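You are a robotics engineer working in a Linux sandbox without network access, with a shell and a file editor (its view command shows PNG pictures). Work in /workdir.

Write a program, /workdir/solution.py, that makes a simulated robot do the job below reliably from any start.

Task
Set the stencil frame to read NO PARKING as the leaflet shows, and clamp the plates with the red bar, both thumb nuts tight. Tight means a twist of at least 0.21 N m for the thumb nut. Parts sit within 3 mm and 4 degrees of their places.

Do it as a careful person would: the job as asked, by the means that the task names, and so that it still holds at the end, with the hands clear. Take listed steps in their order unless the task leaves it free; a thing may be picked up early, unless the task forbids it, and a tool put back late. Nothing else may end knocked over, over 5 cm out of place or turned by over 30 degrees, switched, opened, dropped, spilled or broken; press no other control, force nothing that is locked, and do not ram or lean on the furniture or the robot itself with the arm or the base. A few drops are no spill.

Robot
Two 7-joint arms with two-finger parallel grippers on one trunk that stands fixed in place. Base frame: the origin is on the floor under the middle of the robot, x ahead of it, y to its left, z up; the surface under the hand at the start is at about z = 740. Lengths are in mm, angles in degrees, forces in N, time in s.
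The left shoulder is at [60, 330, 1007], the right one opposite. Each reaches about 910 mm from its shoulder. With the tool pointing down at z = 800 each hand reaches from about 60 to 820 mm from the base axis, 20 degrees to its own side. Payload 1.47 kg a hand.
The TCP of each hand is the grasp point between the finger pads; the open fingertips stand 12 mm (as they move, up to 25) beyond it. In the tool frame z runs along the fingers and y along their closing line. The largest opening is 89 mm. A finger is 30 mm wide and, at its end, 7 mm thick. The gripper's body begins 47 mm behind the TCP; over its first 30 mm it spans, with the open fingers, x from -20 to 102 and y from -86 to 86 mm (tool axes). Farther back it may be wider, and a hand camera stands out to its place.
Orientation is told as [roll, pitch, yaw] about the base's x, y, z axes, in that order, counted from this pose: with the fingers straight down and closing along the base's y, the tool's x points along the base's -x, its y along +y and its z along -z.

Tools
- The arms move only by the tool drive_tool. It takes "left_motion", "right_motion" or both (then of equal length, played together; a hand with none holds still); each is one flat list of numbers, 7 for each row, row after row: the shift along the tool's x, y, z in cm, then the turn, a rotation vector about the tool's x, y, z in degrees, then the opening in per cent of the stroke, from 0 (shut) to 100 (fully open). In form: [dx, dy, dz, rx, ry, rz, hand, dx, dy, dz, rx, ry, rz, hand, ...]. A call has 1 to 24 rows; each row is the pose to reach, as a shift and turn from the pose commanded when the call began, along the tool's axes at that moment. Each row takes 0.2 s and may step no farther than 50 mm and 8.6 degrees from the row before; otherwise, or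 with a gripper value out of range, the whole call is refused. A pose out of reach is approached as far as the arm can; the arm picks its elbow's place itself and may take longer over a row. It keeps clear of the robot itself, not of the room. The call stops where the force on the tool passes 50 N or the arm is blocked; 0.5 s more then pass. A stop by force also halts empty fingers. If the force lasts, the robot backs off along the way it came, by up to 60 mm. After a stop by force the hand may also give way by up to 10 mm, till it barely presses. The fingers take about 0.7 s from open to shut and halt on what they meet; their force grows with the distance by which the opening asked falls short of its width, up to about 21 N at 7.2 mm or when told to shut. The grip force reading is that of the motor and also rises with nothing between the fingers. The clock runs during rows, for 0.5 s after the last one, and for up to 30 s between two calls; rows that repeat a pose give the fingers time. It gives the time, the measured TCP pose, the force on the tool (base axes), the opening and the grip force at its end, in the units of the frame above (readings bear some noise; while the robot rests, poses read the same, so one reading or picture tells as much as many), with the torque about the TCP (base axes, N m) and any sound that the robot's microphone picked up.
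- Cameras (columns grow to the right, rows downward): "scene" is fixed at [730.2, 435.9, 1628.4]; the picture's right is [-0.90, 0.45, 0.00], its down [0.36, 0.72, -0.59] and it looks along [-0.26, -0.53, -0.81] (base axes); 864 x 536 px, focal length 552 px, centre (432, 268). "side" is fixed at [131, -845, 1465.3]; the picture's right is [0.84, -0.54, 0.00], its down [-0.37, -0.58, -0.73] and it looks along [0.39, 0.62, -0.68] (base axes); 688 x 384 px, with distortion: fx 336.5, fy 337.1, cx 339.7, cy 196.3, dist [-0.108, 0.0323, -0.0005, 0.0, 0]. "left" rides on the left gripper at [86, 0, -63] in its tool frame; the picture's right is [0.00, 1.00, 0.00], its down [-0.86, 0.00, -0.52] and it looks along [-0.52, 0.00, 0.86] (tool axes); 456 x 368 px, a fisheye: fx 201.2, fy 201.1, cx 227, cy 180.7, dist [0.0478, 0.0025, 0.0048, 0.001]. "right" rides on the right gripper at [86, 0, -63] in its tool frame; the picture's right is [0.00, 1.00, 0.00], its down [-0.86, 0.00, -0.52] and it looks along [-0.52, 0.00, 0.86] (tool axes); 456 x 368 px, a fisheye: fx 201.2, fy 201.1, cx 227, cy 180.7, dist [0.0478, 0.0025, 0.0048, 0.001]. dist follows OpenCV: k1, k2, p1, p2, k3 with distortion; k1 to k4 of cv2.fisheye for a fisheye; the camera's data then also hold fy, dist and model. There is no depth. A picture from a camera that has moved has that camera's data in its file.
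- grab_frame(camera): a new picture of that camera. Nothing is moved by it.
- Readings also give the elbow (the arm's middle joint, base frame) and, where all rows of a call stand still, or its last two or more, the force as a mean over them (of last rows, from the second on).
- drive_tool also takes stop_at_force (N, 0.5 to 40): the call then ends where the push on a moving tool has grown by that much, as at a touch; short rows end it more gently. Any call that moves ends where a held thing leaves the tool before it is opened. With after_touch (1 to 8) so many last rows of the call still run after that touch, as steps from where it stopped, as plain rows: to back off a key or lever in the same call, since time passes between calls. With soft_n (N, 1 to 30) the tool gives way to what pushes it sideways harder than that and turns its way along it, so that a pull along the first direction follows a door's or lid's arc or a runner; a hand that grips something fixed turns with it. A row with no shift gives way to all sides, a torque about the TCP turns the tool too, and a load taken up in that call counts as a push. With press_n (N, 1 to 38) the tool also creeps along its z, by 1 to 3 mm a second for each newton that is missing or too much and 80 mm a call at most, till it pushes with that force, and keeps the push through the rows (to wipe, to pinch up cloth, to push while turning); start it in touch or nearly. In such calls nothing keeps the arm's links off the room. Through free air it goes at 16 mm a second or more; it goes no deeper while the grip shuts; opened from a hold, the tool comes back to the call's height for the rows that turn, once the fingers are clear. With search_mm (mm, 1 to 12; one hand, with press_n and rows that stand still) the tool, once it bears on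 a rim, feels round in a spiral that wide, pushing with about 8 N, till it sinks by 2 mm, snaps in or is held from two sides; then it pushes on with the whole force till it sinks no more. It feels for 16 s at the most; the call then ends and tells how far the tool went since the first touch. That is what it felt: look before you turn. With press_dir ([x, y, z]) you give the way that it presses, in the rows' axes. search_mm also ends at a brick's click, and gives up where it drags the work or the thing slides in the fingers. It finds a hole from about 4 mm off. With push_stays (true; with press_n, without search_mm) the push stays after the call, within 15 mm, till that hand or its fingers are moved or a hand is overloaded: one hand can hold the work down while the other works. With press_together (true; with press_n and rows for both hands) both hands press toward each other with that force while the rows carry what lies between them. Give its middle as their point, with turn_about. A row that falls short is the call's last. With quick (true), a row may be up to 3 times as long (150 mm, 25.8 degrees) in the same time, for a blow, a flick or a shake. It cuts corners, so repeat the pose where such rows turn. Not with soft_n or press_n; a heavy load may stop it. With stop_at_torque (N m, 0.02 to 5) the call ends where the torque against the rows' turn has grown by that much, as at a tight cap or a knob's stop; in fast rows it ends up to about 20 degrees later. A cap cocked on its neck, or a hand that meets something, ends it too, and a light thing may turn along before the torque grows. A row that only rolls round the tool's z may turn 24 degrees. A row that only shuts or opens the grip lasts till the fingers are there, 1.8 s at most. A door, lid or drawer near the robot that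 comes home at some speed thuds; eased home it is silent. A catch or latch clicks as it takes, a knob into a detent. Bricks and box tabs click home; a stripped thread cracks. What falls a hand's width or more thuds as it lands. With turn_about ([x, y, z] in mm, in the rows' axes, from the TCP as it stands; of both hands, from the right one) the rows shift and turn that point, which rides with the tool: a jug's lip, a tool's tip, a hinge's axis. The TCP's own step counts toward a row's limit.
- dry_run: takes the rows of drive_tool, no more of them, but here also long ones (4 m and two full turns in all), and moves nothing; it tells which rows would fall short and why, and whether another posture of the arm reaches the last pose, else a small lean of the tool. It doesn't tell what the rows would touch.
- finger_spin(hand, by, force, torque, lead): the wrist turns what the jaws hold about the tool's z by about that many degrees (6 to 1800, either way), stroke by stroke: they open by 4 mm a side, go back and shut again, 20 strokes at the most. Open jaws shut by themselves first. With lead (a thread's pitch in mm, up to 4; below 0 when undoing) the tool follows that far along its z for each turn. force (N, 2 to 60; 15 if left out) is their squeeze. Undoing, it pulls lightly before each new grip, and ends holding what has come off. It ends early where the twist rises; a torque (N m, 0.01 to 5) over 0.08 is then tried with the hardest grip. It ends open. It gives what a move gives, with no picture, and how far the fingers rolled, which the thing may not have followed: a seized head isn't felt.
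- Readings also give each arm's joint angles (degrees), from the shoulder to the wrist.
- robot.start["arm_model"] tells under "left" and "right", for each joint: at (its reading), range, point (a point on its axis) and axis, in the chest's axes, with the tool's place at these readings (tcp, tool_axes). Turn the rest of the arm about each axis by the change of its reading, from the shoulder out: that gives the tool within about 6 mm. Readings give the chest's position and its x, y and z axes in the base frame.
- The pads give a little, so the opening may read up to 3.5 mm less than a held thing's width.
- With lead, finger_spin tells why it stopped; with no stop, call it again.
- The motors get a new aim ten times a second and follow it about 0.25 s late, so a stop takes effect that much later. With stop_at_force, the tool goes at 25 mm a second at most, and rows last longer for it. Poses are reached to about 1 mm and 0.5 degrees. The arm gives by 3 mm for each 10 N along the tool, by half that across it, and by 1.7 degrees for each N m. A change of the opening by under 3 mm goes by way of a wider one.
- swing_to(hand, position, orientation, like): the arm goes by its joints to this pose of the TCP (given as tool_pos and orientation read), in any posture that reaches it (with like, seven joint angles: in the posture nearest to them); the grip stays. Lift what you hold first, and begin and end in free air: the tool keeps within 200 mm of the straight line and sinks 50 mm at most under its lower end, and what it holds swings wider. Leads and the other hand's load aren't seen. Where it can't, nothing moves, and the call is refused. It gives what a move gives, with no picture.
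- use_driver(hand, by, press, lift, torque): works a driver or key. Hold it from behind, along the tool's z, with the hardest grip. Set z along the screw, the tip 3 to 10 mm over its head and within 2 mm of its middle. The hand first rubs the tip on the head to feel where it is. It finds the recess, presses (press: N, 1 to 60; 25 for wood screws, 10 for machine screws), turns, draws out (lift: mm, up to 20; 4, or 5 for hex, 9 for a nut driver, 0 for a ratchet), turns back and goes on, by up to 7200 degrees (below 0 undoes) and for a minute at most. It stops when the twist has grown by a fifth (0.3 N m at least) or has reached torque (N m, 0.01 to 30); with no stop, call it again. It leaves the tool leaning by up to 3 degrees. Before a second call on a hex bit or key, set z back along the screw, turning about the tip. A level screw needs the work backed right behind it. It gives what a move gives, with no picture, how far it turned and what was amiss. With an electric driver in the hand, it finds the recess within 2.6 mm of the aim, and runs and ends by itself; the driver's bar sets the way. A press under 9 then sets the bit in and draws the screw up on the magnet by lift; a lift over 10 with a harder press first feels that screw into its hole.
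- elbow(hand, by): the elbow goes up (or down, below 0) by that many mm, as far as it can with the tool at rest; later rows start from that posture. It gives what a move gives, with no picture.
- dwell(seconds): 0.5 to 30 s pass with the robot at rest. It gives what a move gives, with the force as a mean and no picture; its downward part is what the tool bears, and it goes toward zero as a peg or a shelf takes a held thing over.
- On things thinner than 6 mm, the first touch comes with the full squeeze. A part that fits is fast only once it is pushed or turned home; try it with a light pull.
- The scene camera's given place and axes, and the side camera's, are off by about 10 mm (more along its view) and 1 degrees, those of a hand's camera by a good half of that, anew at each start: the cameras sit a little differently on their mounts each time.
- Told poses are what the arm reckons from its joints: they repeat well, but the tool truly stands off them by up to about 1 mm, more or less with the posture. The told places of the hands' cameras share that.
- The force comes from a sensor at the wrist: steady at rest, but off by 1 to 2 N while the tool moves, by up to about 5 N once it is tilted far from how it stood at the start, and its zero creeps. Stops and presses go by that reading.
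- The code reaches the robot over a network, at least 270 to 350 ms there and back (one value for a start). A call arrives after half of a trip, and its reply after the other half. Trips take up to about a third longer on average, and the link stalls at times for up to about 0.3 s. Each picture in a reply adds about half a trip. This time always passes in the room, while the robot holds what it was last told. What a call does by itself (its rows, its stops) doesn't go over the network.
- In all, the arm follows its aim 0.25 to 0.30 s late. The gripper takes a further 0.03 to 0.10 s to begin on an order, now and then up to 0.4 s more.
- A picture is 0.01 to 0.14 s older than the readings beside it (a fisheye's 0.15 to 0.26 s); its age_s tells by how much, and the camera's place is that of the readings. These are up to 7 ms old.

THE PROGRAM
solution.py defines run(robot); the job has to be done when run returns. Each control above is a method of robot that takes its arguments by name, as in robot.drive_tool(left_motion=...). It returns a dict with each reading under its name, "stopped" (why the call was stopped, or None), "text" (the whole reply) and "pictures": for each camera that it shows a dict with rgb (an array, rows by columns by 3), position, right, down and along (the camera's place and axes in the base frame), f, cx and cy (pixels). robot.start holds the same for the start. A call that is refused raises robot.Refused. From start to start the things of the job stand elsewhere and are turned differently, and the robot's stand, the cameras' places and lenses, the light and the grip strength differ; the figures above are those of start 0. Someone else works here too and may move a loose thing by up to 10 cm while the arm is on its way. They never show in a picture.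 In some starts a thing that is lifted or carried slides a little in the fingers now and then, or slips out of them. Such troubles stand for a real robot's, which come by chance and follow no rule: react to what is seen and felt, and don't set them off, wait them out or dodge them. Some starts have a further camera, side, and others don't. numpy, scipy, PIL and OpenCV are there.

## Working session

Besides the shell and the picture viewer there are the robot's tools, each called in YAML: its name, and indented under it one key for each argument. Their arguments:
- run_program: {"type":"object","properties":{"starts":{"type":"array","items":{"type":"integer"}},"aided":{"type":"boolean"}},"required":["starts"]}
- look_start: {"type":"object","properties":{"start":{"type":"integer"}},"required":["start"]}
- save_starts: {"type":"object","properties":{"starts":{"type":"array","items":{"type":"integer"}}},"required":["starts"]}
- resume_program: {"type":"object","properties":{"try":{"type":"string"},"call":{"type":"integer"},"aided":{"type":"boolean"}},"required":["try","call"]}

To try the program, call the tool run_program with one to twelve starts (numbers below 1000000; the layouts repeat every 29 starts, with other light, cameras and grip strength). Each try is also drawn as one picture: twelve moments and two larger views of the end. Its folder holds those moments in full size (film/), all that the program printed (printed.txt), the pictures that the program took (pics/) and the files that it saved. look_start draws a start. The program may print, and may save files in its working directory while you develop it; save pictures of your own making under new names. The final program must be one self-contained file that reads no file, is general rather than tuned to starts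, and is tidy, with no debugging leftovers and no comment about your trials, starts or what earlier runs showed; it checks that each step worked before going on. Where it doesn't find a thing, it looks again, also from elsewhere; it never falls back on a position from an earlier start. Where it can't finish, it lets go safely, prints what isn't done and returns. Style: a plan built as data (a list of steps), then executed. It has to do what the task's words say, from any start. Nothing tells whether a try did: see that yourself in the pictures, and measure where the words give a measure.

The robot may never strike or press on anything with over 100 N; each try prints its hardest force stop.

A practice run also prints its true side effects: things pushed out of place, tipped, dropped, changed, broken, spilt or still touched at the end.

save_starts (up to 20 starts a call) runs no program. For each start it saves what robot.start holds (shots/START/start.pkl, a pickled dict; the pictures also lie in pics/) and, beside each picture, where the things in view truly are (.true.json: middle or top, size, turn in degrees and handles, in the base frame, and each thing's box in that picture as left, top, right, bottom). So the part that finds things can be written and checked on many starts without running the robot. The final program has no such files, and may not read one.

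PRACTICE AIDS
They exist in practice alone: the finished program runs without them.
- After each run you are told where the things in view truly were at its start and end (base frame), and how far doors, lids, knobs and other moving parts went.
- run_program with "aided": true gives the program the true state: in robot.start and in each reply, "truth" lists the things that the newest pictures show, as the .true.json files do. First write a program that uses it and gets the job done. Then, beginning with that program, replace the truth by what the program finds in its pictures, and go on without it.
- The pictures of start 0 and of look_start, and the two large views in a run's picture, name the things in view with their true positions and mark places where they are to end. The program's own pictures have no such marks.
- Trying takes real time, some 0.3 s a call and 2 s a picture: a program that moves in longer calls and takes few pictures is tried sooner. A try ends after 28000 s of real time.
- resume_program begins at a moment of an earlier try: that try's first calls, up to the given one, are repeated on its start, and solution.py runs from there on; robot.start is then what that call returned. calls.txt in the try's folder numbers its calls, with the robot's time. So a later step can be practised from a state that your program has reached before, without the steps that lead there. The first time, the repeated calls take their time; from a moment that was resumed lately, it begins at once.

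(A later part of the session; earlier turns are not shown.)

```bash
cd /workdir; cat src/a_see.py
```

```text
"""Set the stencil frame to NO PARKING and clamp the plates with the red bar and its two thumb nuts.

The parts are found by fitting their edges to pictures of the hand cameras, which are first
calibrated on the frame. PLAN, at the end of the file, lists the leaflet's steps; each is carried
out, checked and, if need be, tried again. Lengths are in mm, angles in degrees, poses are 4 x 4.
"""
from contextlib import suppress
from dataclasses import dataclass
from itertools import combinations, product

import cv2
import numpy as np
from numpy.linalg import inv, norm
from scipy.ndimage import gaussian_filter1d
from scipy.optimize import least_squares
from scipy.spatial.transform import Rotation


# ---------------------------------------------------------------------------------------- geometry

def pose(shift=(0, 0, 0), turn=(0, 0, 0)):
    """The pose with this origin and this rotation vector."""
    result = np.eye(4)
    result[:3, :3] = Rotation.from_rotvec(turn, degrees=True).as_matrix()
    result[:3, 3] = shift
    return result


def offset(first, second):
    """Shift and rotation vector that lead from one pose to another, in the first one's axes."""
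    step = inv(first) @ second
    return np.r_[step[:3, 3], Rotation.from_matrix(step[:3, :3]).as_rotvec(degrees=True)]


def between(first, second, share):
    step = share * offset(first, second)
    return first @ pose(step[:3], step[3:])


def placed(where, points):
    return np.asarray(points, float) @ where[:3, :3].T + where[:3, 3]


def raised(where, height):
    return pose((0, 0, height)) @ where


def on_table(x, y, yaw):
    return pose((x, y, TABLE), (0, 0, yaw))


def yaw_of(where):
    return np.degrees(np.arctan2(where[1, 0], where[0, 0]))


def tilt_of(where):
    """The angle between a pose's z axis and the plumb line."""
    return np.degrees(np.arccos(min(1.0, abs(where[2, 2]))))


def apart(first, second):
    """The distance between two poses as seen from above."""
    return norm(first[:2, 3] - second[:2, 3])


def unit(vectors):
    return vectors / (norm(vectors, axis=-1, keepdims=True) + 1e-12)


def corners(boxes):
    return np.array([corner for box in boxes for corner in product(*box)], float)


def rays_hit(eye, points, boxes, length=1.0):
    """Which rays from the eye through the points meet a box, within so many times their length."""
    hit = np.zeros(len(points), bool)
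    way = points - eye
    way[np.abs(way) < 1e-9] = 1e-9
    for box in boxes:
        low, high = (np.array(box, float).T - eye)[:, None] / way
        enter, leave = np.minimum(low, high).max(1), np.maximum(low, high).min(1)
        hit |= (enter < leave) & (leave > 0) & (enter < length)
    return hit


# ------------------------------------------------------------------------------------------- parts
# A part's origin is the middle of its underside. On plates and frame, x runs along the text and
# y towards the letters' tops. Boxes are given by their ranges in x, y and z.

TABLE = 740.0
TEXT = "NO PARKING"
POCKET_PITCH = 51.0
POCKET_FLOOR = 4.5
RIM_TOP = 11.0
STUD_X, STUD_Y, STUD_TOP = 271.0, -34.3, 36.0
SHEET = 2.0
TAB_Y = 43.5
BAR_HEIGHT = 16.0
THREAD_PITCH = 1.0
LEAFLET_SLOPE = 62.0

GREY, BRASS, RED, BLUE = range(4)

O_HALF = [(2, 27.5), (5, 27.5), (12, 20.5), (12, -9), (5, -16), (2, -16)]
O_OTHER_HALF = [(-x, y) for x, y in O_HALF]
STEM = [(-12, -17), (-12, 29)]
BOWL = [(-3, 27.5), (6, 27.5), (12, 21.5), (12, 10), (6, 4), (-3, 4)]
STROKES = {
    " ": [],
    "N": [STEM, [(-10, 28), (10, -16)], [(12, -17), (12, 29)]],
    "O": [O_HALF[1:-1], O_OTHER_HALF[1:-1]],
    "P": [STEM, BOWL],
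    "A": [[(-12, -17), (-0.5, 29)], [(5, 15), (12, -17)], [(0, -5), (8, -5)]],
    "R": [STEM, BOWL, [(3, 1), (11.5, -17)]],
    "K": [STEM, [(-3, 8), (10.5, 29)], [(-1, 9), (11.5, -17)]],
    "I": [[(0, -16), (0, 27.5)], [(-6.5, 27.5), (6.5, 27.5)], [(-6.5, -16), (6.5, -16)]],
    "G": [O_OTHER_HALF[1:-1], [(4, 27.5), (6, 27.5), (11, 21.5)], [(6, 3), (12, 3), (12, -9), (5, -16)]],
}


def edge_points(points, tangent, falling, colour, faces=((0, 0, 0), (0, 0, 0))):
    """Rows of: point, tangent, the way in which the colour falls off, two face normals, colour.

    Points with face normals count only while they lie on the part's outline."""
    columns = [points, tangent, falling, *faces, [colour]]
    return np.hstack([np.broadcast_to(c, (len(points), np.shape(c)[-1])) for c in columns]).astype(float)


def line(start, end, spacing, *rest):
    start, end = np.array(start, float), np.array(end, float)
    count = int(norm(end - start) / spacing)
    share = (np.arange(count) + 1.0) / (count + 1)
    return edge_points(start + share[:, None] * (end - start), unit(end - start), *rest)


def circle(centre, radius, sense, colour, cap=None):
    angle = np.radians(np.arange(0, 360, 11.25))
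    out = np.c_[np.cos(angle), np.sin(angle), 0 * angle]
    faces = [(out, (0, 0, cap))] if cap else []
    return edge_points(centre + radius * out, np.cross(out, (0, 0, 1)), sense * out, colour, *faces)


def outline(box, colour):
    """The twelve edges of a box."""
    edges = []
    for (a, b), i, j in product(combinations(range(3), 2), (0, 1), (0, 1)):
        ends = np.array(box, float).T
        ends[:, a], ends[:, b] = box[a][i], box[b][j]
        faces = np.eye(3)[a] * (2 * i - 1), np.eye(3)[b] * (2 * j - 1)
        edges.append(line(*ends, 3.5 + norm(ends[1] - ends[0]) / 100, faces[0] + faces[1], colour, faces))
    return edges


def pocket(index):
    """Where the plate for this letter of the text belongs in the frame."""
    return pose(((index - (len(TEXT) - 1) / 2) * POCKET_PITCH, 0, POCKET_FLOOR))


def stud(side):
    """The top of the stud at the start (-1) or the end (1) of the text."""
    return pose((side * STUD_X, STUD_Y, STUD_TOP))


class Shape:
    def __init__(self, boxes, edges, screens=None):
        self.boxes = boxes
        self.edges = np.vstack(edges)
        self.screens = boxes if screens is None else screens  # what may hide its own edges


PLATE_BOXES = [((-23.6, 23.6), (-45.1, 45.1), (1.2, SHEET)), ((-19.5, 19.5), (42, 45), (SHEET, 20))]
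BAR_BOX = ((-286, 286), (-9, 9), (0, BAR_HEIGHT))
BAR_SEAT = pose((0, STUD_Y, POCKET_FLOOR + SHEET))
HANDLES = [(sorted((side * 266, side * 284)), (-8, 40), (POCKET_FLOOR, 23)) for side in (-1, 1)]
STUDS = [((x - 3, x + 3), (STUD_Y - 3, STUD_Y + 3), (POCKET_FLOOR, STUD_TOP)) for x in (-STUD_X, STUD_X)]
DIVIDERS = [((x - 1.2, x + 1.2), (-23, 46), (POCKET_FLOOR, RIM_TOP)) for x in POCKET_PITCH * np.arange(-5, 6)]


def assembly(fitted):
    """The frame with these parts in it: plates by their place in the text, and "bar"."""
    clamped = "bar" in fitted
    front = -20 if clamped else -45
    edges = [line((-289, 51.3, RIM_TOP), (289, 51.3, RIM_TOP), 8, (0, 1, 0), GREY)]
    edges += [line((x, front, POCKET_FLOOR), (x, 45, POCKET_FLOOR), 3, (x, 0, 0), GREY) for x in (-289, 289)]
    screens = HANDLES + STUDS + DIVIDERS
    if clamped:
        screens.append(BAR_BOX + BAR_SEAT[:3, 3:])
        edges += outline(screens[-1], RED)
    else:
        edges += [line((-289, y, RIM_TOP), (289, y, RIM_TOP), 12, (0, y + 50, 0), GREY) for y in (-51.3, -47.6)]
    for index in range(len(TEXT)):
        if index in fitted:
            screens.append(PLATE_BOXES[1] + pocket(index)[:3, 3:])
            for x in PLATE_BOXES[0][0]:
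                edges.append(line(*placed(pocket(index), [(x, front, 1.6), (x, 40, 1.6)]), 8, (x, 0, 0), BRASS))
        else:
            window = placed(pocket(index), [(-20.5, -24.2, 0), (20.5, -24.2, 0), (20.5, 36, 0), (-20.5, 36, 0)])
            for start, end in zip(window, np.roll(window, -1, 0)):
                edges.append(line(start, end, 7, np.cross((0, 0, 1), end - start), GREY))
    return Shape([((-289, 289), (-53, 53), (0, RIM_TOP))] + HANDLES + STUDS, edges, screens)


FRAME = assembly(())
PLATE = Shape(PLATE_BOXES, [edge for box in PLATE_BOXES for edge in outline(box, BRASS)])
BAR = Shape([BAR_BOX], outline(BAR_BOX, RED) + [circle((x, 0, BAR_HEIGHT), 4, -1, RED) for x in (-STUD_X, STUD_X)], [])
NUT = Shape([((-14, 14), (-14, 14), (0, 18))],
            [circle((0, 0, 18), 5.5, -1, BLUE), circle((0, 0, 17.5), 13.3, 1, BLUE, cap=1),
             circle((0, 0, 6.3), 13.3, 1, BLUE, cap=-1)], [])
# The leaflet's origin is the middle of its lower edge; y runs up the sheet and z out of it.
LEAFLET = Shape([((-210, 210), (0, 297), (-3, 0))],
                [line((-210, 0, 0), (210, 0, 0), 15, (0, -1, 0), GREY)]
                + [line((x, 0, 0), (x, 200, 0), 10, (x, 0, 0), GREY) for x in (-210, 210)], [])


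# ------------------------------------------------------------------------------------------ seeing

CAMERA_MOUNT = pose((86.15, 0, -62.7), (0, -31.13, 0)) @ pose(turn=(0, 0, 90))

# How far a fit may stray from its first guess: along and about the part's x, y and z.
NUDGED = (3, 3, 0.7, 0.15, 0.15, 0.5)
LYING = (20, 20, 0.3, 0.15, 0.15, 20)
UNCALIBRATED = (20, 20, 10, 1.5, 1.5, 5)
ANYHOW = (20, 20, 15, 15, 15, 20)
MOUNTED = (20, 20, 20, 2, 2, 2)


def fingertip(opening):
    """How far the fingertips stand beyond the TCP."""
    return np.interp(opening, (0, 26, 40, 65, 89), (25, 25, 24, 20, 12.5))


def hand_boxes(opening):
    """What of the hand shows in its own camera, in the tool's axes."""
    tip, half = fingertip(opening), opening / 2
    boxes = [((-45, 45), (-90, 90), (-150, -45))]
    for side in (-1, 1):
        for inner, outer, width, back in ((-0.5, 9, 16, -1), (-0.5, 17, 17, 16), (-3, 45, 20, 44)):
            across = sorted((side * (half + inner), side * (half + outer)))
            boxes.append(((-width, width), across, (-60, tip - back)))
    return boxes


def balanced(rgb):
    """A hand's picture freed of its colour cast, and brightened if it is dark."""
    body = np.median(np.array_split(rgb[-12:], 3, axis=1)[1], axis=(0, 1))  # the gripper's grey body
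    patches = cv2.blur(rgb, (5, 5))[::4, ::4].reshape(-1, 3)
    shades = patches / (body + 1)
    grey = patches[(shades.min(1) > np.maximum(0.17, 0.7 * shades.max(1))) & (patches.max(1) < 240)]
    return rgb / np.median(grey / grey[:, 1:2], axis=0) * max(1, 60 / np.median(grey[:, 1]))


class View:
    """A picture from a hand's fisheye camera."""

    def __init__(self, picture, arm):
        self.arm = arm
        self.hand = hand_boxes(arm.opening)
        self.focal = np.array([picture["f"], picture["fy"]])
        self.centre = np.array([picture["cx"], picture["cy"]])
        self.lens = np.r_[np.asarray(picture["dist"])[::-1], 1.0]
        axes = Rotation.from_matrix(np.c_[picture["right"], picture["down"], picture["along"]])
        self.tool = between(arm.pose, pose(picture["position"], axes.as_rotvec(degrees=True)) @ inv(CAMERA_MOUNT), 0.5)

        red, green, blue = cv2.split(balanced(np.asarray(picture["rgb"], np.float32)))
        self.colours = [np.minimum(np.minimum(red, green), blue), green - blue - 0.2 * (red - green),
                        red - green - 0.5 * (green - blue), blue - red]
        self.colours[BRASS] -= np.maximum(green - red, 0)
        self.light = np.maximum(red, blue) + 25

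    @property
    def camera(self):
        return self.tool @ self.arm.mount

    def project(self, points):
        local = placed(inv(self.camera), points)
        aside = norm(local[..., :2], axis=-1, keepdims=True) + 1e-9
        angle = np.arctan2(aside, local[..., 2:])
        return self.centre + self.focal * local[..., :2] / aside * angle * np.polyval(self.lens, angle ** 2)

    def in_picture(self, pixels):
        inside = (pixels > 5) & (pixels < np.array(self.light.shape[::-1]) - 6)
        return inside.all(-1) & (norm((pixels - self.centre) / self.focal, axis=-1) < 1.09)

    def shows(self, points, screens=()):
        """Which points are in the picture and hidden by neither the hand nor a (pose, boxes) pair."""
        shown = self.in_picture(self.project(points))
        for where, boxes in [(self.tool, self.hand), *screens]:
            back = inv(where)
            shown[shown] = ~rays_hit(placed(back, self.camera[:3, 3]), placed(back, points[shown]), boxes)
        return shown

    def share(self, colour):
        """A picture of how surely each pixel has that colour, from 0 to 1."""
        return np.clip((self.colours[colour] / self.light - 0.08) / 0.14, 0, 1)

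    def match_edges(self, shape, where, span, screens):
        """Seek the shape's edges within span mm of where they should be.

        Gives for each point in view: how it moves across its edge as the part moves, how many
        pixels off the edge was found, and whether it was."""
        point, tangent, falling, face_a, face_b, colour = np.hsplit(shape.edges, [3, 6, 9, 12, 15])
        eye = placed(inv(where), self.camera[:3, 3])
        sight = unit(eye - point)
        across = unit(np.cross(tangent, sight))
        across *= np.sign((across * falling).sum(1, keepdims=True))
        turning = (face_a * sight).sum(1) * (face_b * sight).sum(1) < 0
        keep = np.where(face_a.any(1), turning & ~rays_hit(eye, point + 1.5 * across, shape.screens, 2.0),
                        ~rays_hit(eye, point - across, shape.screens))
        keep &= ~rays_hit(eye, point + 0.2 * across, shape.screens)
        keep &= (sight @ where[2, :3] > 0.4) & self.shows(placed(where, point), screens)
        for other, boxes in screens:
            if boxes is shape.boxes:  # no edge shows against another part of the same kind
                step = inv(other) @ where
                keep &= ~rays_hit(placed(step, eye), placed(step, point + 1.5 * across), boxes, np.inf)
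        if not keep.any():
            return np.zeros((0, 6)), np.zeros(0), np.zeros(0, bool)
        point, tangent, across, colour = point[keep], tangent[keep], across[keep], colour[keep, 0]

        pixel = self.project(placed(where, point))
        along = unit(self.project(placed(where, point + 0.1 * tangent)) - pixel)
        normal = along[:, ::-1] * (1, -1)
        scale = 10 * ((self.project(placed(where, point + 0.1 * across)) - pixel) * normal).sum(1, keepdims=True)
        normal, scale = normal * np.sign(scale), np.abs(scale)
        reach = np.maximum(span * scale, 2.0)
        steps = np.arange(-np.ceil(reach.max()) - 2.5, np.ceil(reach.max()) + 2.6, 0.25)
        profile = np.zeros((len(point), len(steps)))
        for which in np.unique(colour):
            rows = colour == which
            for beside in (-1.5, -0.5, 0.5, 1.5):
                grid = (pixel + beside * along)[rows, None] + steps[:, None] * normal[rows, None]
                profile[rows] += sample(self.colours[int(which)], grid) / 4

        slope = -gaussian_filter1d(profile, 2.5, axis=1, order=1)
        peaks = (slope >= np.roll(slope, 1, 1)) & (slope >= np.roll(slope, -1, 1)) & (np.abs(steps) <= reach)
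        rows = np.arange(len(point))
        best = 9 + np.argmax((peaks * slope * (1 - 0.4 * np.abs(steps) / reach))[:, 9:-9], axis=1)
        before, at, after = (slope[rows, best + k] for k in (-1, 0, 1))
        miss = steps[best] + 0.125 * (before - after) / np.minimum(before - 2 * at + after, -1e-6)
        inner, outer = profile[rows, best - 8], profile[rows, best + 8]
        found = peaks[rows, best] & (inner - outer > np.maximum(9, np.where(colour == GREY, 0.12, 0.4) * inner))
        return scale * np.c_[across, np.radians(np.cross(point, across))], miss, found


def sample(image, pixels):
    return cv2.remap(image, pixels.astype(np.float32), None, cv2.INTER_LINEAR, borderMode=cv2.BORDER_REPLICATE)


@dataclass
class Fit:
    pose: np.ndarray
    support: float  # the share of the edge points in view that lie on an edge in the picture
    in_view: int = 0

    def evidence(self):
        """How many more edge points speak for the pose than against it."""
        return (2 * self.support - 1) * self.in_view


NO_FIT = Fit(np.eye(4), 0.0)


def reaches_from(span):
    """How far from the model edges are sought, round by round."""
    return span, span, span / 2, span / 4, 1.0, 1.0


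def best_step(matches, reach, strayed, slack):
    """The step that best brings the matched points onto their edges, and the share that it does."""
    motion, miss, found = (np.concatenate(column) for column in zip(*matches))
    motion, miss, step = motion[found], miss[found], np.zeros(len(slack))
    if found.sum() < 12:
        return step, 0.0
    firmness, scale = 1 / np.square(slack), norm(motion[:, :3], axis=1)
    for narrowing in (1, 2, 3, 5, 8):
        tolerance = np.maximum(0.3, scale * reach / narrowing)
        weighted = motion.T * 6 / (1 + ((miss - motion @ step) / tolerance) ** 2) ** 2
        step = np.linalg.solve(weighted @ motion + np.diag(firmness), weighted @ miss - firmness * strayed)
    return step, np.sum(np.abs(miss - motion @ step) < 0.4 + 0.6 * scale) / len(found)


def fit(shape, guess, views, slack, span=6.0, screens=()):
    """Move the shape from the guessed pose till its edges lie on those in the pictures."""
    where = guess
    for reach in reaches_from(span):
        matches = [view.match_edges(shape, where, reach, screens) for view in views]
        step, support = best_step(matches, reach, offset(guess, where), slack)
        if not support:
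            return Fit(guess, 0.0)
        where = where @ pose(step[:3], step[3:])
    return Fit(where, support, sum(len(found) for _, _, found in matches))


def best_of(fits):
    return max(fits, key=lambda found: found.support, default=NO_FIT)


class TopView:
    """A level grid in front of the robot, on which pictures are laid and searched for patterns."""
    CELL = 3.0

    def __init__(self, height, near=None, radius=0):
        low, high = ((120, -900), (1080, 900)) if near is None else (near[:2, 3] - radius, near[:2, 3] + radius)
        x, y = np.meshgrid(*(np.arange(a, b, self.CELL) for a, b in zip(low, high)))
        self.points = np.dstack([x, y, np.full_like(x, TABLE + height)])

    def lay(self, views, image_of, screens=()):
        """The mean of what the views show of each cell; steep, close views count most."""
        total, weights = np.zeros((2, *self.points.shape[:2]), np.float32)
        coarse = self.points[1::3, 1::3]
        for view in views:
            sight = view.camera[:3, 3] - coarse
            weight = view.shows(coarse.reshape(-1, 3), screens).reshape(coarse.shape[:2]) * unit(sight)[..., 2] ** 6
            weight = cv2.resize(weight, total.shape[::-1], interpolation=cv2.INTER_NEAREST)
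            total += weight * sample(image_of(view), view.project(self.points))
            weights += weight
        return total / np.maximum(weights, 1e-9), weights > 0.003

    def search(self, image, pattern, yaws, count, spacing):
        """The poses at which the image is most like the pattern, best first, with their scores.

        The pattern is painted from rectangles (x range, y range, 1 for high or -1 for low)."""
        half = int(max(np.hypot(np.abs(xs).max(), np.abs(ys).max()) for xs, ys, _ in pattern) / self.CELL) + 1
        cells = self.CELL * np.dstack(np.meshgrid(*[np.arange(-half, half + 1)] * 2))
        score, best_yaw = np.full(image.shape, -1, np.float32), np.zeros(image.shape)
        for yaw in yaws:
            x, y = np.moveaxis(cells @ pose(turn=(0, 0, yaw))[:2, :2], 2, 0)
            paint = np.zeros(x.shape, np.float32)
            for xs, ys, value in pattern:
                paint[(x > xs[0]) & (x < xs[1]) & (y > ys[0]) & (y < ys[1])] = value
            paint /= np.where(paint > 0, np.sum(paint > 0), np.sum(paint < 0))
            match = cv2.filter2D(image.astype(np.float32), -1, paint, borderType=cv2.BORDER_CONSTANT)
            best_yaw[match > score] = yaw
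            score = np.maximum(score, match)
        places = []
        while len(places) < count and score.max() > 0.12:
            cell = np.unravel_index(score.argmax(), score.shape)
            places.append(on_table(*self.points[cell][:2], best_yaw[cell]))
            score[norm(self.points - self.points[cell], axis=2) < spacing] = -1
        return places


def find_frame(view, slack, near=None, fitted=(), screens=()):
    """The frame: light metal round ten dark windows, with the studs' rail the wider one."""
    top, shape = TopView(POCKET_FLOOR, near, 420), assembly(fitted)
    grey, shown = top.lay([view], lambda v: 40 * np.log(cv2.blur(v.colours[GREY], (2, 2)) + 10))
    ground = cv2.medianBlur(np.where(shown, grey, np.percentile(grey[shown], 40)).astype(np.uint8), 71)
    pattern = [((-304, 304), (-66, 66), -1), ((-289, 289), (-52, 52), 1)]
    for index in range(len(TEXT)):
        x = pocket(index)[0, 3]
        pattern.append(((x - 23, x + 23), (-45, 45), -1) if index in fitted else ((x - 20, x + 20), (-24, 36), -1))
    yaws = np.arange(0, 180, 2) if near is None else yaw_of(near) + np.arange(-20, 21, 2)
    metal = shown * np.clip((grey - ground) / 16, 0, 1)
    guesses = [guess for half_turn in ((0, 180) if near is None else (0,))
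               for guess in top.search(metal, pattern, yaws + half_turn, 3, 30)]
    rough = max((fit(shape, guess, [view], slack, span, screens) for guess in guesses for span in (4, 10)),
                key=Fit.evidence, default=NO_FIT)
    shifted = [rough.pose @ pose((shift, 0, 0)) for shift in POCKET_PITCH * np.arange(-2.4, 2.5, 0.2)]
    return max((fit(shape, guess, [view], slack, 5, screens) for guess in shifted), key=Fit.evidence)


def find_leaflet(views):
    """The leaflet: a white sheet that rises from the dark table."""
    top = TopView(0)
    grey, shown = top.lay(views, lambda view: view.colours[GREY])
    white = shown * (np.clip(grey / np.percentile(grey[shown], 35) - 1.2, 0, 1) - 0.5)
    pattern = [((-250, 250), (-30, 20), -1), ((-210, 210), (0, 40), 1)]
    guesses = top.search(white, pattern, np.arange(-135, -44, 3), 6, 60)
    return best_of(fit(LEAFLET, guess @ pose((0, 0, 2), (LEAFLET_SLOPE, 0, 0)), views, (20, 20, 20, 2, 5, 5), 15)
                   for guess in guesses)


def stencil(letter):
    """The letter's cut-out as a picture over LETTER_GRID."""
    fine = np.zeros(8 * np.array(LETTER_GRID.shape[:2]), np.uint8)
    for stroke in STROKES[letter]:
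        cv2.polylines(fine, [np.int32((stroke - LETTER_GRID[0, 0, :2]) * 4 + 4)], False, 255, 25)
    return cv2.GaussianBlur(fine, (0, 0), 4)[4::8, 4::8].ravel() / 255


LETTER_GRID = np.dstack(np.meshgrid(np.arange(-19.0, 20, 2), np.arange(-37.0, 38, 2), SHEET))
STENCILS = {letter: stencil(letter) for letter in STROKES}


def read_letter(where, views, screens):
    """The letter cut into the plate at this pose, and how like its stencil it looks, up to 1."""
    points = placed(where, LETTER_GRID).reshape(-1, 3)
    total, weights = np.zeros((2, len(points)))
    for view in views:
        sight = view.camera[:3, 3] - where[:3, 3]
        sharpness = (max(0.0, sight @ where[:3, 2]) * 1e4 / norm(sight) ** 3) ** 2
        weight = sharpness * view.shows(points, [(where, PLATE_BOXES[1:]), *screens])
        if weight.any():
            brass = sample(view.colours[BRASS], view.project(points)[None])[0]
            total += weight * np.clip(1 - brass / max(5.0, np.percentile(brass[weight > 0], 70)), 0, 1)
            weights += weight
    shown = weights > 0
    if shown.mean() < 0.6:
        return None, 0.0
    cut = total[shown] / weights[shown]
    x, y, _ = LETTER_GRID.reshape(-1, 3)[shown].T / 30
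    shading = np.column_stack([x ** i * y ** j for i in range(3) for j in range(4 - i)])
    columns = np.column_stack([cut] + [cutout[shown] for cutout in STENCILS.values()])
    cut, *cutouts = (columns - shading @ np.linalg.lstsq(shading, columns, rcond=None)[0]).T
    likeness = dict(zip(STENCILS, unit(np.array(cutouts)) @ unit(cut)))
    likeness[" "] = 1 - 7 * np.abs(cut).mean()
    return max(likeness.items(), key=lambda item: item[1])


def fit_anyhow(shape, guess, views, screens):
    return best_of(fit(shape, guess, views, ANYHOW, span, screens) for span in (2.5, 5, 9))


def loose_fits(shape, guess, views, screens, span=6.0):
    """Fits of a loose part: as lying flat and, less readily believed, as lying askew on something."""
    flat = fit(shape, pose(guess[:3, 3], (0, 0, yaw_of(guess))), views, LYING, span, screens)
    askew = [fit_anyhow(shape, start, views, screens) for start in (guess, flat.pose) if flat.support < 0.93]
    return [flat] + [Fit(found.pose, found.support - 0.1) for found in askew
                     if placed(found.pose, corners(shape.boxes))[:, 2].min() > TABLE - 3]


@dataclass(eq=False)
class Part:
    name: str  # a plate's letter, "bar" or "nut"
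    shape: Shape
    pose: np.ndarray


def identify_plate(guess, views, screens):
    """The plate that lies about here, either way round, or None."""
    readings = []
    for half_turn in (0, 180):
        for found in loose_fits(PLATE, guess @ pose(turn=(0, 0, half_turn)), views, screens):
            letter, likeness = read_letter(found.pose, views, screens)
            if found.support > 0.55 and likeness > 0.65:
                readings.append((found.support + likeness, Part(letter, PLATE, found.pose)))
    return max(readings, key=lambda reading: reading[0], default=(0, None))[1]


def closest(views, shape, where, screens):
    """The three views that show a part at this pose from closest by."""
    showing = [view for view in views if view.shows(placed(where, corners(shape.boxes)), screens).mean() > 0.5]
    return sorted(showing, key=lambda view: norm(view.camera[:3, 3] - where[:3, 3]))[:3]


def find_plates(views, screens, near=None):
    top = TopView(SHEET, near, 250)
    brass, _ = top.lay(views, lambda view: view.share(BRASS), screens)
    pattern = [((-32, 32), (-54, 54), -1), ((-23.5, 23.5), (-45, 45), 1), ((-15, 15), (-30, 30), 0)]
    plates = []
    for guess in top.search(brass, pattern, range(0, 180, 6), 20, 44):
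        readings = (identify_plate(guess, [view], screens) for view in closest(views, PLATE, guess, screens))
        plate = next(filter(None, readings), None)
        if plate and all(apart(plate.pose, other.pose) > 35 for other in plates):
            plates.append(plate)
    return plates


def find_bar(views, screens):
    top = TopView(BAR_HEIGHT - 3)
    red, _ = top.lay(views, lambda view: view.share(RED))
    pattern = [((-330, 330), (-25, 25), -1), ((-286, 286), (-11, 11), 1)]
    found = best_of(found for guess in top.search(red, pattern, np.arange(0, 180, 1.5), 1, 50)
                    for found in loose_fits(BAR, guess, views, screens, 12))
    return [Part("bar", BAR, found.pose)] if found.support > 0.3 else []


def find_nuts(views, screens, near=None):
    top = TopView(14, near, 250)
    blue, _ = top.lay(views, lambda view: view.share(BLUE))
    pattern = [((-26, 26), (-26, 26), -1), ((-19, 19), (-19, 19), 0), ((-13, 13), (-13, 13), 1)]
    fits = [best_of(found for view in closest(views, NUT, guess, screens)
                    for found in loose_fits(NUT, guess, [view], screens))
            for guess in top.search(blue, pattern, [0], 5, 26)]
    return [Part("nut", NUT, found.pose) for found in fits if found.support > 0.6]
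```

```bash
cd /workdir; cat src/b_move.py; cat dev/mk.sh; cat dev/lv.py; cat dev/t25.py; cat dev/t21.py; cat dev/lg.sh
```

```text
def rough_mount(arm, sightings):
    """The camera mount and frame pose with which these (tool, frame in the camera's axes) pairs agree."""
    first = sightings[0][0] @ CAMERA_MOUNT @ sightings[0][1]
    marks = corners([((-50, 100, 190, 280), (-45, 45), (POCKET_FLOOR,))])
    marks[:, 0] *= np.sign(arm.side * first[1, 0])

    def poses(values):
        return CAMERA_MOUNT @ pose(values[:3], values[3:6]), on_table(*values[6:])

    def misses(values):
        mount, frame = poses(values)
        gaps = [unit(placed(inv(tool @ mount) @ frame, marks)) - unit(placed(seen, marks)) for tool, seen in sightings]
        return np.r_[200 * np.ravel(gaps), values[:6] / MOUNTED]

    return poses(least_squares(misses, np.r_[np.zeros(6), first[:2, 3], yaw_of(first)], loss="soft_l1").x)


def fit_mount(arm, views, mount, guess):
    """Move the frame and the camera's mount together till the frame's edges fit all the views."""
    arm.mount, frame = mount, guess
    for reach in reaches_from(4.0):
        matches = []
        for view in views:
            motion, miss, found = view.match_edges(FRAME, frame, reach, ())
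            seen = inv(view.camera) @ frame
            lever = np.column_stack([offset(pose(way[:3], way[3:]) @ seen, seen) for way in np.eye(6) / 100]) * 100
            matches.append((np.c_[motion, motion @ lever], miss, found))
        strayed = np.r_[offset(guess, frame), offset(CAMERA_MOUNT, arm.mount)]
        step, support = best_step(matches, reach, strayed, 0.4 * np.r_[LYING, MOUNTED])
        frame, arm.mount = frame @ pose(step[:3], step[3:6]), arm.mount @ pose(step[6:9], step[9:])
    return Fit(frame, support), arm.mount


def calibrate(arm, views, near):
    """Set the arm's camera mount from views of the frame, which lies about here; gives its pose."""
    guesses = [near @ pose(shift) for shift in product(range(-20, 21, 10), (-12, 0, 12), [0])]
    sightings = []
    for view in views:
        found = best_of(fit(FRAME, guess, [view], UNCALIBRATED, 8) for guess in guesses)
        sightings.append((view.tool, inv(view.camera) @ found.pose))
    trials = [fit_mount(arm, views, *rough_mount(arm, pair)) for pair in combinations(sightings, 2)]
    found, arm.mount = max(trials, key=lambda trial: trial[0].support)
    return Fit(on_table(*found.pose[:2, 3], yaw_of(found.pose)), found.support)


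# ------------------------------------------------------------------------------------------ moving

DOWN = pose(turn=(0, 180, 0))
FULL_OPENING = 88.9
WRIST_BEHIND, WRIST_ASIDE = 246.7, 76.0
STRETCH_RANGE = (135.0, 638.0)
WINDING_RANGE = (25.0, 335.0)
ROWS_PER_CALL = 24
TOUCH = 4.0


class Trouble(Exception):
    """A step did not go as it should."""


def require(condition, complaint):
    if not condition:
        raise Trouble(complaint)


def hand_balls(opening):
    """The hand as balls (x, y, z, radius) in the tool's axes."""
    tip, half = fingertip(opening), opening / 2
    balls = [(84, 0, -68, 24), (50, 0, -90, 30), (0, 0, -140, 65), (0, 0, -WRIST_BEHIND, 70)]
    for side in (-1, 1):
        balls += [(x, side * (half + 3.5), tip - 3.5, 3.5) for x in (-11, -4, 4, 11)]
        balls += [(0, side * (half + 6), tip - 32, 16), (0, side * (half + 22), -38, 26), (0, side * 35, -88, 42)]
    return np.array(balls)


def clearance(where, balls, obstacles):
    """The least gap between balls that ride with a pose and the boxes of (pose, boxes) pairs."""
    gap = np.inf
    for origin, boxes in obstacles:
        centres = placed(inv(origin) @ where, balls[:, :3])[:, None]
        low, high = np.moveaxis(np.array(boxes, float), 2, 0)
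        gap = min(gap, np.min(norm(centres - np.clip(centres, low, high), axis=2) - balls[:, 3:]))
    return gap


def paced(curve, step=42.0, turn=7.6):
    """One pose for each row along curve(0) to curve(1), starting and ending gently."""
    shares = np.linspace(0, 1, 121)
    poses = [curve(share) for share in shares]
    steps = np.array([offset(a, b) for a, b in zip(poses, poses[1:])])
    effort = np.r_[0, np.cumsum(np.maximum(norm(steps[:, :3], axis=1) / step, norm(steps[:, 3:], axis=1) / turn))]
    speeds = np.r_[0.5, np.ones(int(effort[-1])), 0.5]
    return [curve(share) for share in np.interp(np.cumsum(speeds) / speeds.sum() * effort[-1], effort, shares)]


class Arm:
    """What is known of one arm, and what it can reach.

    A stance is a tool pose as: azimuth about the shoulder, distance from it, height, winding of the
    wrist, and lean as a rotation vector. Moves between stances keep the joints within their ranges."""

    def __init__(self, name, side, start):
        self.name, self.side = name, side
        self.shoulder = np.array(start["chest position"]) + np.array([60, side * 330, 0]) @ start["chest axes"]
        self.mount = CAMERA_MOUNT
        self.read(start)
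        self.aim, self.grip = self.pose, self.opening

    def read(self, reply):
        turn = Rotation.from_euler("xyz", reply[f"{self.name}_orientation"], degrees=True)
        self.pose = pose(reply[f"{self.name}_tool_pos"], turn.as_rotvec(degrees=True)) @ DOWN
        self.opening = reply[f"{self.name}_opening"]
        self.joints = reply[f"{self.name}_joint angles"]

    def holds_something(self):
        return self.grip == 0 and self.opening > 1

    def rows(self, path):
        hand = min(100, 100 * self.grip / FULL_OPENING)
        return np.ravel([[*offset(self.aim, where) / (10, 10, 10, 1, 1, 1), hand] for where in path]).tolist()

    def reckon_aim(self, path, stopped):
        """Keep track of the commanded pose, drawing it to the measured one so that it cannot drift."""
        aims = path[-1:]
        if stopped:
            aims = [between(a, b, share) for a, b in zip([self.aim, *path], path) for share in np.linspace(0, 1, 21)]
        aim = min(aims, key=lambda where: norm(offset(where, self.pose)))
        self.aim = between(aim, self.pose, 0.15) if norm(offset(aim, self.pose)) < 4 else self.pose

    def stance(self, where):
        x, y, _ = where[:3, 3] - self.shoulder
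        azimuth = np.degrees(np.arctan2(y, x))
        yaw = np.degrees(np.arctan2(-where[0, 1], where[1, 1]))
        lean = offset(pose(turn=(0, 0, yaw)), where @ DOWN)[3:]
        return np.r_[azimuth, np.hypot(x, y), where[2, 3], self.side * (yaw - azimuth) % 360, lean]

    def pose_at(self, azimuth, distance, height, winding, *lean):
        x, y = self.shoulder[:2] + distance * pose(turn=(0, 0, azimuth))[:2, 0]
        return pose((x, y, height), (0, 0, azimuth + self.side * winding)) @ pose(turn=lean or (0, 0, 0)) @ DOWN

    def upright(self, place, winding):
        return self.pose_at(*self.stance(pose(place) @ DOWN)[:3], winding)

    def wrist(self, where):
        """Where the wrist stands from the shoulder with the tool at this pose: along its z, and across."""
        x, y, z = placed(inv(where), self.shoulder)
        return -z - WRIST_BEHIND, np.hypot(x, y) - WRIST_ASIDE

    def stretch(self, where):
        return np.hypot(*self.wrist(where))

    def wrist_bend(self, where):
        """The angle between forearm and tool; the arm steers badly where it is near zero."""
        along, across = self.wrist(where)
        forearm = np.interp(self.stretch(where), (200, 360, 520, 640), (70, 62, 46, 24))
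        return np.degrees(np.arctan2(across, along)) - forearm

    def reaches(self, where):
        return (STRETCH_RANGE[0] < self.stretch(where) < STRETCH_RANGE[1]
                and WINDING_RANGE[0] < self.stance(where)[3] < WINDING_RANGE[1])


class Hands:
    """The robot's two arms, and the calls that move them."""

    def __init__(self, robot):
        self.robot = robot
        self.arms = [Arm("left", 1, robot.start), Arm("right", -1, robot.start)]

    def call(self, control, **arguments):
        try:
            reply = getattr(self.robot, control)(**arguments)
        except self.robot.Refused as refusal:
            raise Trouble(f"{control} was refused: {refusal}") from refusal
        for arm in self.arms:
            arm.read(reply)
        return reply

    def look(self, arm):
        return View(self.robot.grab_frame(camera=arm.name)["pictures"][arm.name], arm)

    def drive(self, paths, **options):
        """Lead each arm through its list of poses, all in step; gives why they stopped, if they did."""
        for first in range(0, max(map(len, paths.values())), ROWS_PER_CALL):
            legs = {arm: path[first:first + ROWS_PER_CALL] for arm, path in paths.items()}
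            motions = {f"{arm.name}_motion": arm.rows(leg) for arm, leg in legs.items()}
            stopped = self.call("drive_tool", **motions, **options)["stopped"]
            for arm, leg in legs.items():
                arm.reckon_aim(leg, stopped)
            if stopped:
                return stopped
        return None

    def follow(self, paths):
        """Drive through free air, and check that the arms arrive."""
        stopped = self.drive(paths)
        require(not stopped, f"the move was stopped: {stopped}")
        for arm, path in paths.items():
            require(norm(offset(arm.pose, path[-1])) < 6, f"the {arm.name} arm fell short")

    def move(self, targets, step=25.0):
        """Go straight to nearby poses."""
        starts = {arm: arm.aim for arm in targets}
        ways = np.array([offset(starts[arm], target) for arm, target in targets.items()])
        count = 1 + int(max(norm(ways[:, :3], axis=1).max() / step, norm(ways[:, 3:], axis=1).max() / 6))
        shares = np.arange(1, count + 1) / count
        self.follow({arm: [between(starts[arm], target, share) for share in shares] for arm, target in targets.items()})

    def lift(self, arms, height):
        self.move({arm: raised(arm.aim, height) for arm in arms}, step=16.0)

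    def lower(self, targets, step=2.0, force=TOUCH):
        """Sink plumb onto the targets, slowly; gives whether something was touched on the way."""
        drop = max(arm.pose[2, 3] - target[2, 3] for arm, target in targets.items())
        heights = np.linspace(drop, 0, int(np.clip(drop / step + 2, 2, ROWS_PER_CALL - 1)))
        paths = {arm: [between(arm.aim, raised(target, drop), 0.5)] + [raised(target, height) for height in heights]
                 for arm, target in targets.items()}
        return bool(self.drive(paths, stop_at_force=force))

    def wiggle(self, arms, radius):
        """Go round in a level spiral and back to its middle."""
        spiral = [pose(pose(turn=(0, 0, 1080 * share))[:3, 0] * radius * share) for share in np.linspace(0, 1, 46)]
        self.drive({arm: [step @ arm.aim for step in spiral] + [arm.aim] * 2 for arm in arms})

    def press(self, arm, **search):
        """Press down lightly; with search_mm, feel round till the held thing sinks."""
        self.drive({arm: [arm.aim] * 8}, press_n=8, **search)
        arm.aim = arm.pose

    def spin(self, arm, angle, torque):
        """Screw in what is between the fingers; gives whether the twist rose to the torque."""
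        reply = self.call("finger_spin", hand=arm.name, by=float(angle), torque=torque, lead=THREAD_PITCH)
        arm.aim, arm.grip = arm.pose, arm.opening
        return "rose to the torque" in (reply["stopped"] or "")

    def set_grip(self, arms, opening):
        for arm in arms:
            arm.grip = opening
        self.drive({arm: [arm.aim] * 2 for arm in arms})

    def swing(self, arm, target):
        """Go by the joints, ending with the elbow up."""
        azimuth, _, _, winding = arm.stance(target)[:4]
        turn = Rotation.from_matrix((target @ DOWN)[:3, :3]).as_euler("xyz", degrees=True)
        reply = self.call("swing_to", hand=arm.name, position=target[:3, 3].tolist(), orientation=turn.tolist(),
                          like=[float(-arm.side * azimuth), 0, 0, 130, 0, 50, float(winding - 180)])
        arm.reckon_aim([target], reply["stopped"])
        require(not reply["stopped"], f"the swing was stopped: {reply['stopped']}")

    def travel(self, arm, target, obstacles, load=()):
        """Go to a far pose, drawing the hand in on the way as far as the obstacles need."""
        balls = np.vstack([hand_balls(arm.grip), *([*point, 0] for point in load)])
        if abs(np.prod(np.sin(np.radians(arm.joints[1:3])))) > 0.3:  # the elbow has swung aside
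            self.call("elbow", hand=arm.name, by=150)
        self.follow({arm: self.route(arm, target, balls, obstacles)})

    @staticmethod
    def route(arm, target, balls, obstacles):
        start, end = arm.stance(arm.aim), arm.stance(target)
        start[3] += 360 * np.round((arm.joints[6] + 180 - start[3]) / 360)
        margin = min(25, *(clearance(where, balls, obstacles) - 3 for where in (arm.pose, target)))
        for rise, limit in product((0, 100, 250), (900, 600, 520, 440, 360, 290)):
            knots = np.array([start, start, end, end])
            knots[1:3, 1] = np.minimum(knots[1:3, 1], limit)
            knots[1:3, 2] += rise
            path = paced(lambda share: arm.pose_at(*(np.interp(3 * share, range(4), column) for column in knots.T)))
            if all(clearance(where, balls, obstacles) > margin and arm.stretch(where) < STRETCH_RANGE[1] + 4
                   for where in path):
                return path
        raise Trouble(f"there is no free way for the {arm.name} hand")
#!/bin/bash
# mk.sh final | mk.sh [resume-tuple [explore-file]]
cd /workdir
cat src/a_see.py src/b_move.py src/c_job.py > dev/prog.py
if [ "$1" = final ]; then cp dev/prog.py solution.py; else (cat dev/prog.py; sed "s/@RESUME@/${1:-None}/" dev/wrap.py; [ -n "$2" ] && cat $2) > solution.py; fi
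python3 -c "import solution" 
import sys,pickle,glob; sys.path.insert(0,'/workdir/dev')
from prog import *
from types import SimpleNamespace as NS
np.set_printoptions(precision=2,suppress=True,linewidth=200)
SH = dict(PLATE=PLATE, BAR=BAR, NUT=NUT, FRAME=FRAME, LEAFLET=LEAFLET)
def p6(w): return np.r_[w[:3, 3], Rotation.from_matrix(w[:3, :3]).as_euler('xyz', degrees=True)]
def rundir(r): return sorted(glob.glob(f'/workdir/runs/{r}*'))[0]
def load(r): return pickle.load(open(rundir(r)+'/views.pkl','rb'))
def states(r): return pickle.load(open(rundir(r)+'/states.pkl','rb'))
def mk(e,mount=None):
    pic=dict(e['pic'],rgb=cv2.imdecode(e['pic']['rgb'],1))
    v=View(pic,NS(pose=e['pose'],opening=e['opening'],mount=e['mount'] if mount is None else mount,side=1 if e['name']=='left' else -1,name=e['name'])); v.rgb=pic['rgb']; return v
def draw(v,fits,z=2,span=1.0):
    im=cv2.resize(v.rgb[...,::-1],None,fx=z,fy=z,interpolation=cv2.INTER_CUBIC)
    for shape,where,screens in fits:
        cap={}
        def tr(frame,ev,arg):
            if ev=='return' and frame.f_code.co_name=='match_edges': cap.update(frame.f_locals)
        sys.setprofile(tr); v.match_edges(shape,where,span,screens); sys.setprofile(None)
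        if 'found' not in cap: continue
        for px,f,m,sc in zip(cap['pixel'],cap['found'],cap['miss'],cap['scale'][:,0]):
            cv2.circle(im,tuple(np.int32(((px+.5)*z-.5)*16)),20,(0,255,0) if f and abs(m)<.4+.6*sc else (255,0,255) if f else (0,0,255),-1,cv2.LINE_AA,4)
    return im
if __name__=='__main__':
    L=load(sys.argv[1]); ims=[]
    for i in sys.argv[2:]:
        e=L[int(i)]; best={}
        for f in e['fits']:
            if f[0] not in best or f[3]>=best[f[0]][3]: best[f[0]]=f
        ims.append(draw(mk(e),[(SH[f[0]],f[2],f[6]) for f in best.values()],2 if len(sys.argv)<5 else 1.5))
    if len(ims)>2:
        ims+=[0*ims[0]]*(len(ims)%2); im=np.vstack([np.hstack(ims[i:i+2]) for i in range(0,len(ims),2)])
    else: im=np.hstack(ims)
    cv2.imwrite('/workdir/v/a.png',im)
# seat-check stats straight from the logged fits
from lv import *
for w in ('set_plate','check_text'):
    R=[]
    for d in sorted(glob.glob('/workdir/runs/016*')):
        r=d.split('/')[-1]; L=load(r)
        for i,e in enumerate(L):
            if e['who']!=w: continue
            F=[f for f in e['fits'] if f[0]=='PLATE' and tuple(f[4])==ANYHOW]
            for k in range(0,len(F) if w=='check_text' else 3,3):
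                f=max(F[k:k+3],key=lambda f:f[3]); R.append((f'{r[4:]}:{i}:{k//3}',np.r_[f[3],offset(f[1],f[2])]))
    A=np.array([r[1] for r in R]); print(w,len(A)); print(np.percentile(A,[2,10,50,90,98],axis=0))
    for n,a in R:
        if np.any(np.abs(a[1:7])>(3,1.6,4,2.5,4,2)) or a[0]<.75: print(n,a)
from lv import *
from multiprocessing import Pool
import time
def one(d):
    r=d.split('/')[-1]; L=load(r); S=states(r); F=S[2]['frame']; out=[]
    base=[(S[2]['leaflet'],LEAFLET.boxes),(F,FRAME.screens)]
    for i,e in enumerate(L):
        n=max(k for k in S if S[k]['calls']<e['call'])
        if e['who']=='set_plate' and n<12: idx=[n-2]; fitted=range(n-2); G=F
        elif e['who']=='check_text': idx=range(5) if e['name']=='left' else range(5,10); fitted=range(10); G=fit(assembly(fitted),F,[mk(e)],NUDGED,4).pose
        else: continue
        v=mk(e)
        for k in idx:
            scr=base+[(F@pocket(j),PLATE.boxes) for j in fitted if j!=k]
            c=fit_anyhow(PLATE,G@pocket(k),[v],scr); l=read_letter(c.pose,[v],scr)
            out.append((f'{r[2:]}:{i}',e['who'],np.r_[c.support,offset(G@pocket(k),c.pose),l[1]*(l[0]==TEXT[k])]))
    return out
if __name__=='__main__':
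    r='015_start5'; L=load(r); S=states(r); F=S[2]['frame']
    for i in (32,33,38,39,63,66,67,73,74,75,80,81,82,83):
        idx=6 if i<60 else 9; v=mk(L[i]); scr=[(S[2]['leaflet'],LEAFLET.boxes),(F,FRAME.screens)]+[(F@pocket(k),PLATE.boxes) for k in range(idx)]; t=time.time()
        print(i,L[i]['who'],[(p.name,offset(F@pocket(idx),p.pose).round(1)) for p in find_plates([v],scr,F@pocket(idx)) if abs(offset(F,p.pose)[1])<60],round(time.time()-t,1))
    R=sum(Pool(2).map(one,sorted(glob.glob('/workdir/runs/01[145]*'))),[])
    for w in('set_plate','check_text'):
        A=np.array([r[2] for r in R if r[1]==w]); print(w,len(A)); print(np.percentile(np.abs(A),[2,50,90],axis=0))
        for n,ww,a in R:
            if ww==w and (np.any(np.abs(a[1:7])>(4,2.0,5,4,4.5,2.5)) or a[0]<.75 or a[-1]<.6): print(n,a)
#!/bin/bash
# lg.sh run step [lines]
awk -v s="STEP $2 " 'index($0,"STEP")==1{f=index($0,s)==1} f' $(ls -d /workdir/runs/$1* | head -1)/log.txt | sed -E 's/ +/ /g; s/, /,/g; s/\[ /[/g; s/ \]/]/g' | cut -c1-${4:-220} | head -${3:-60}
```

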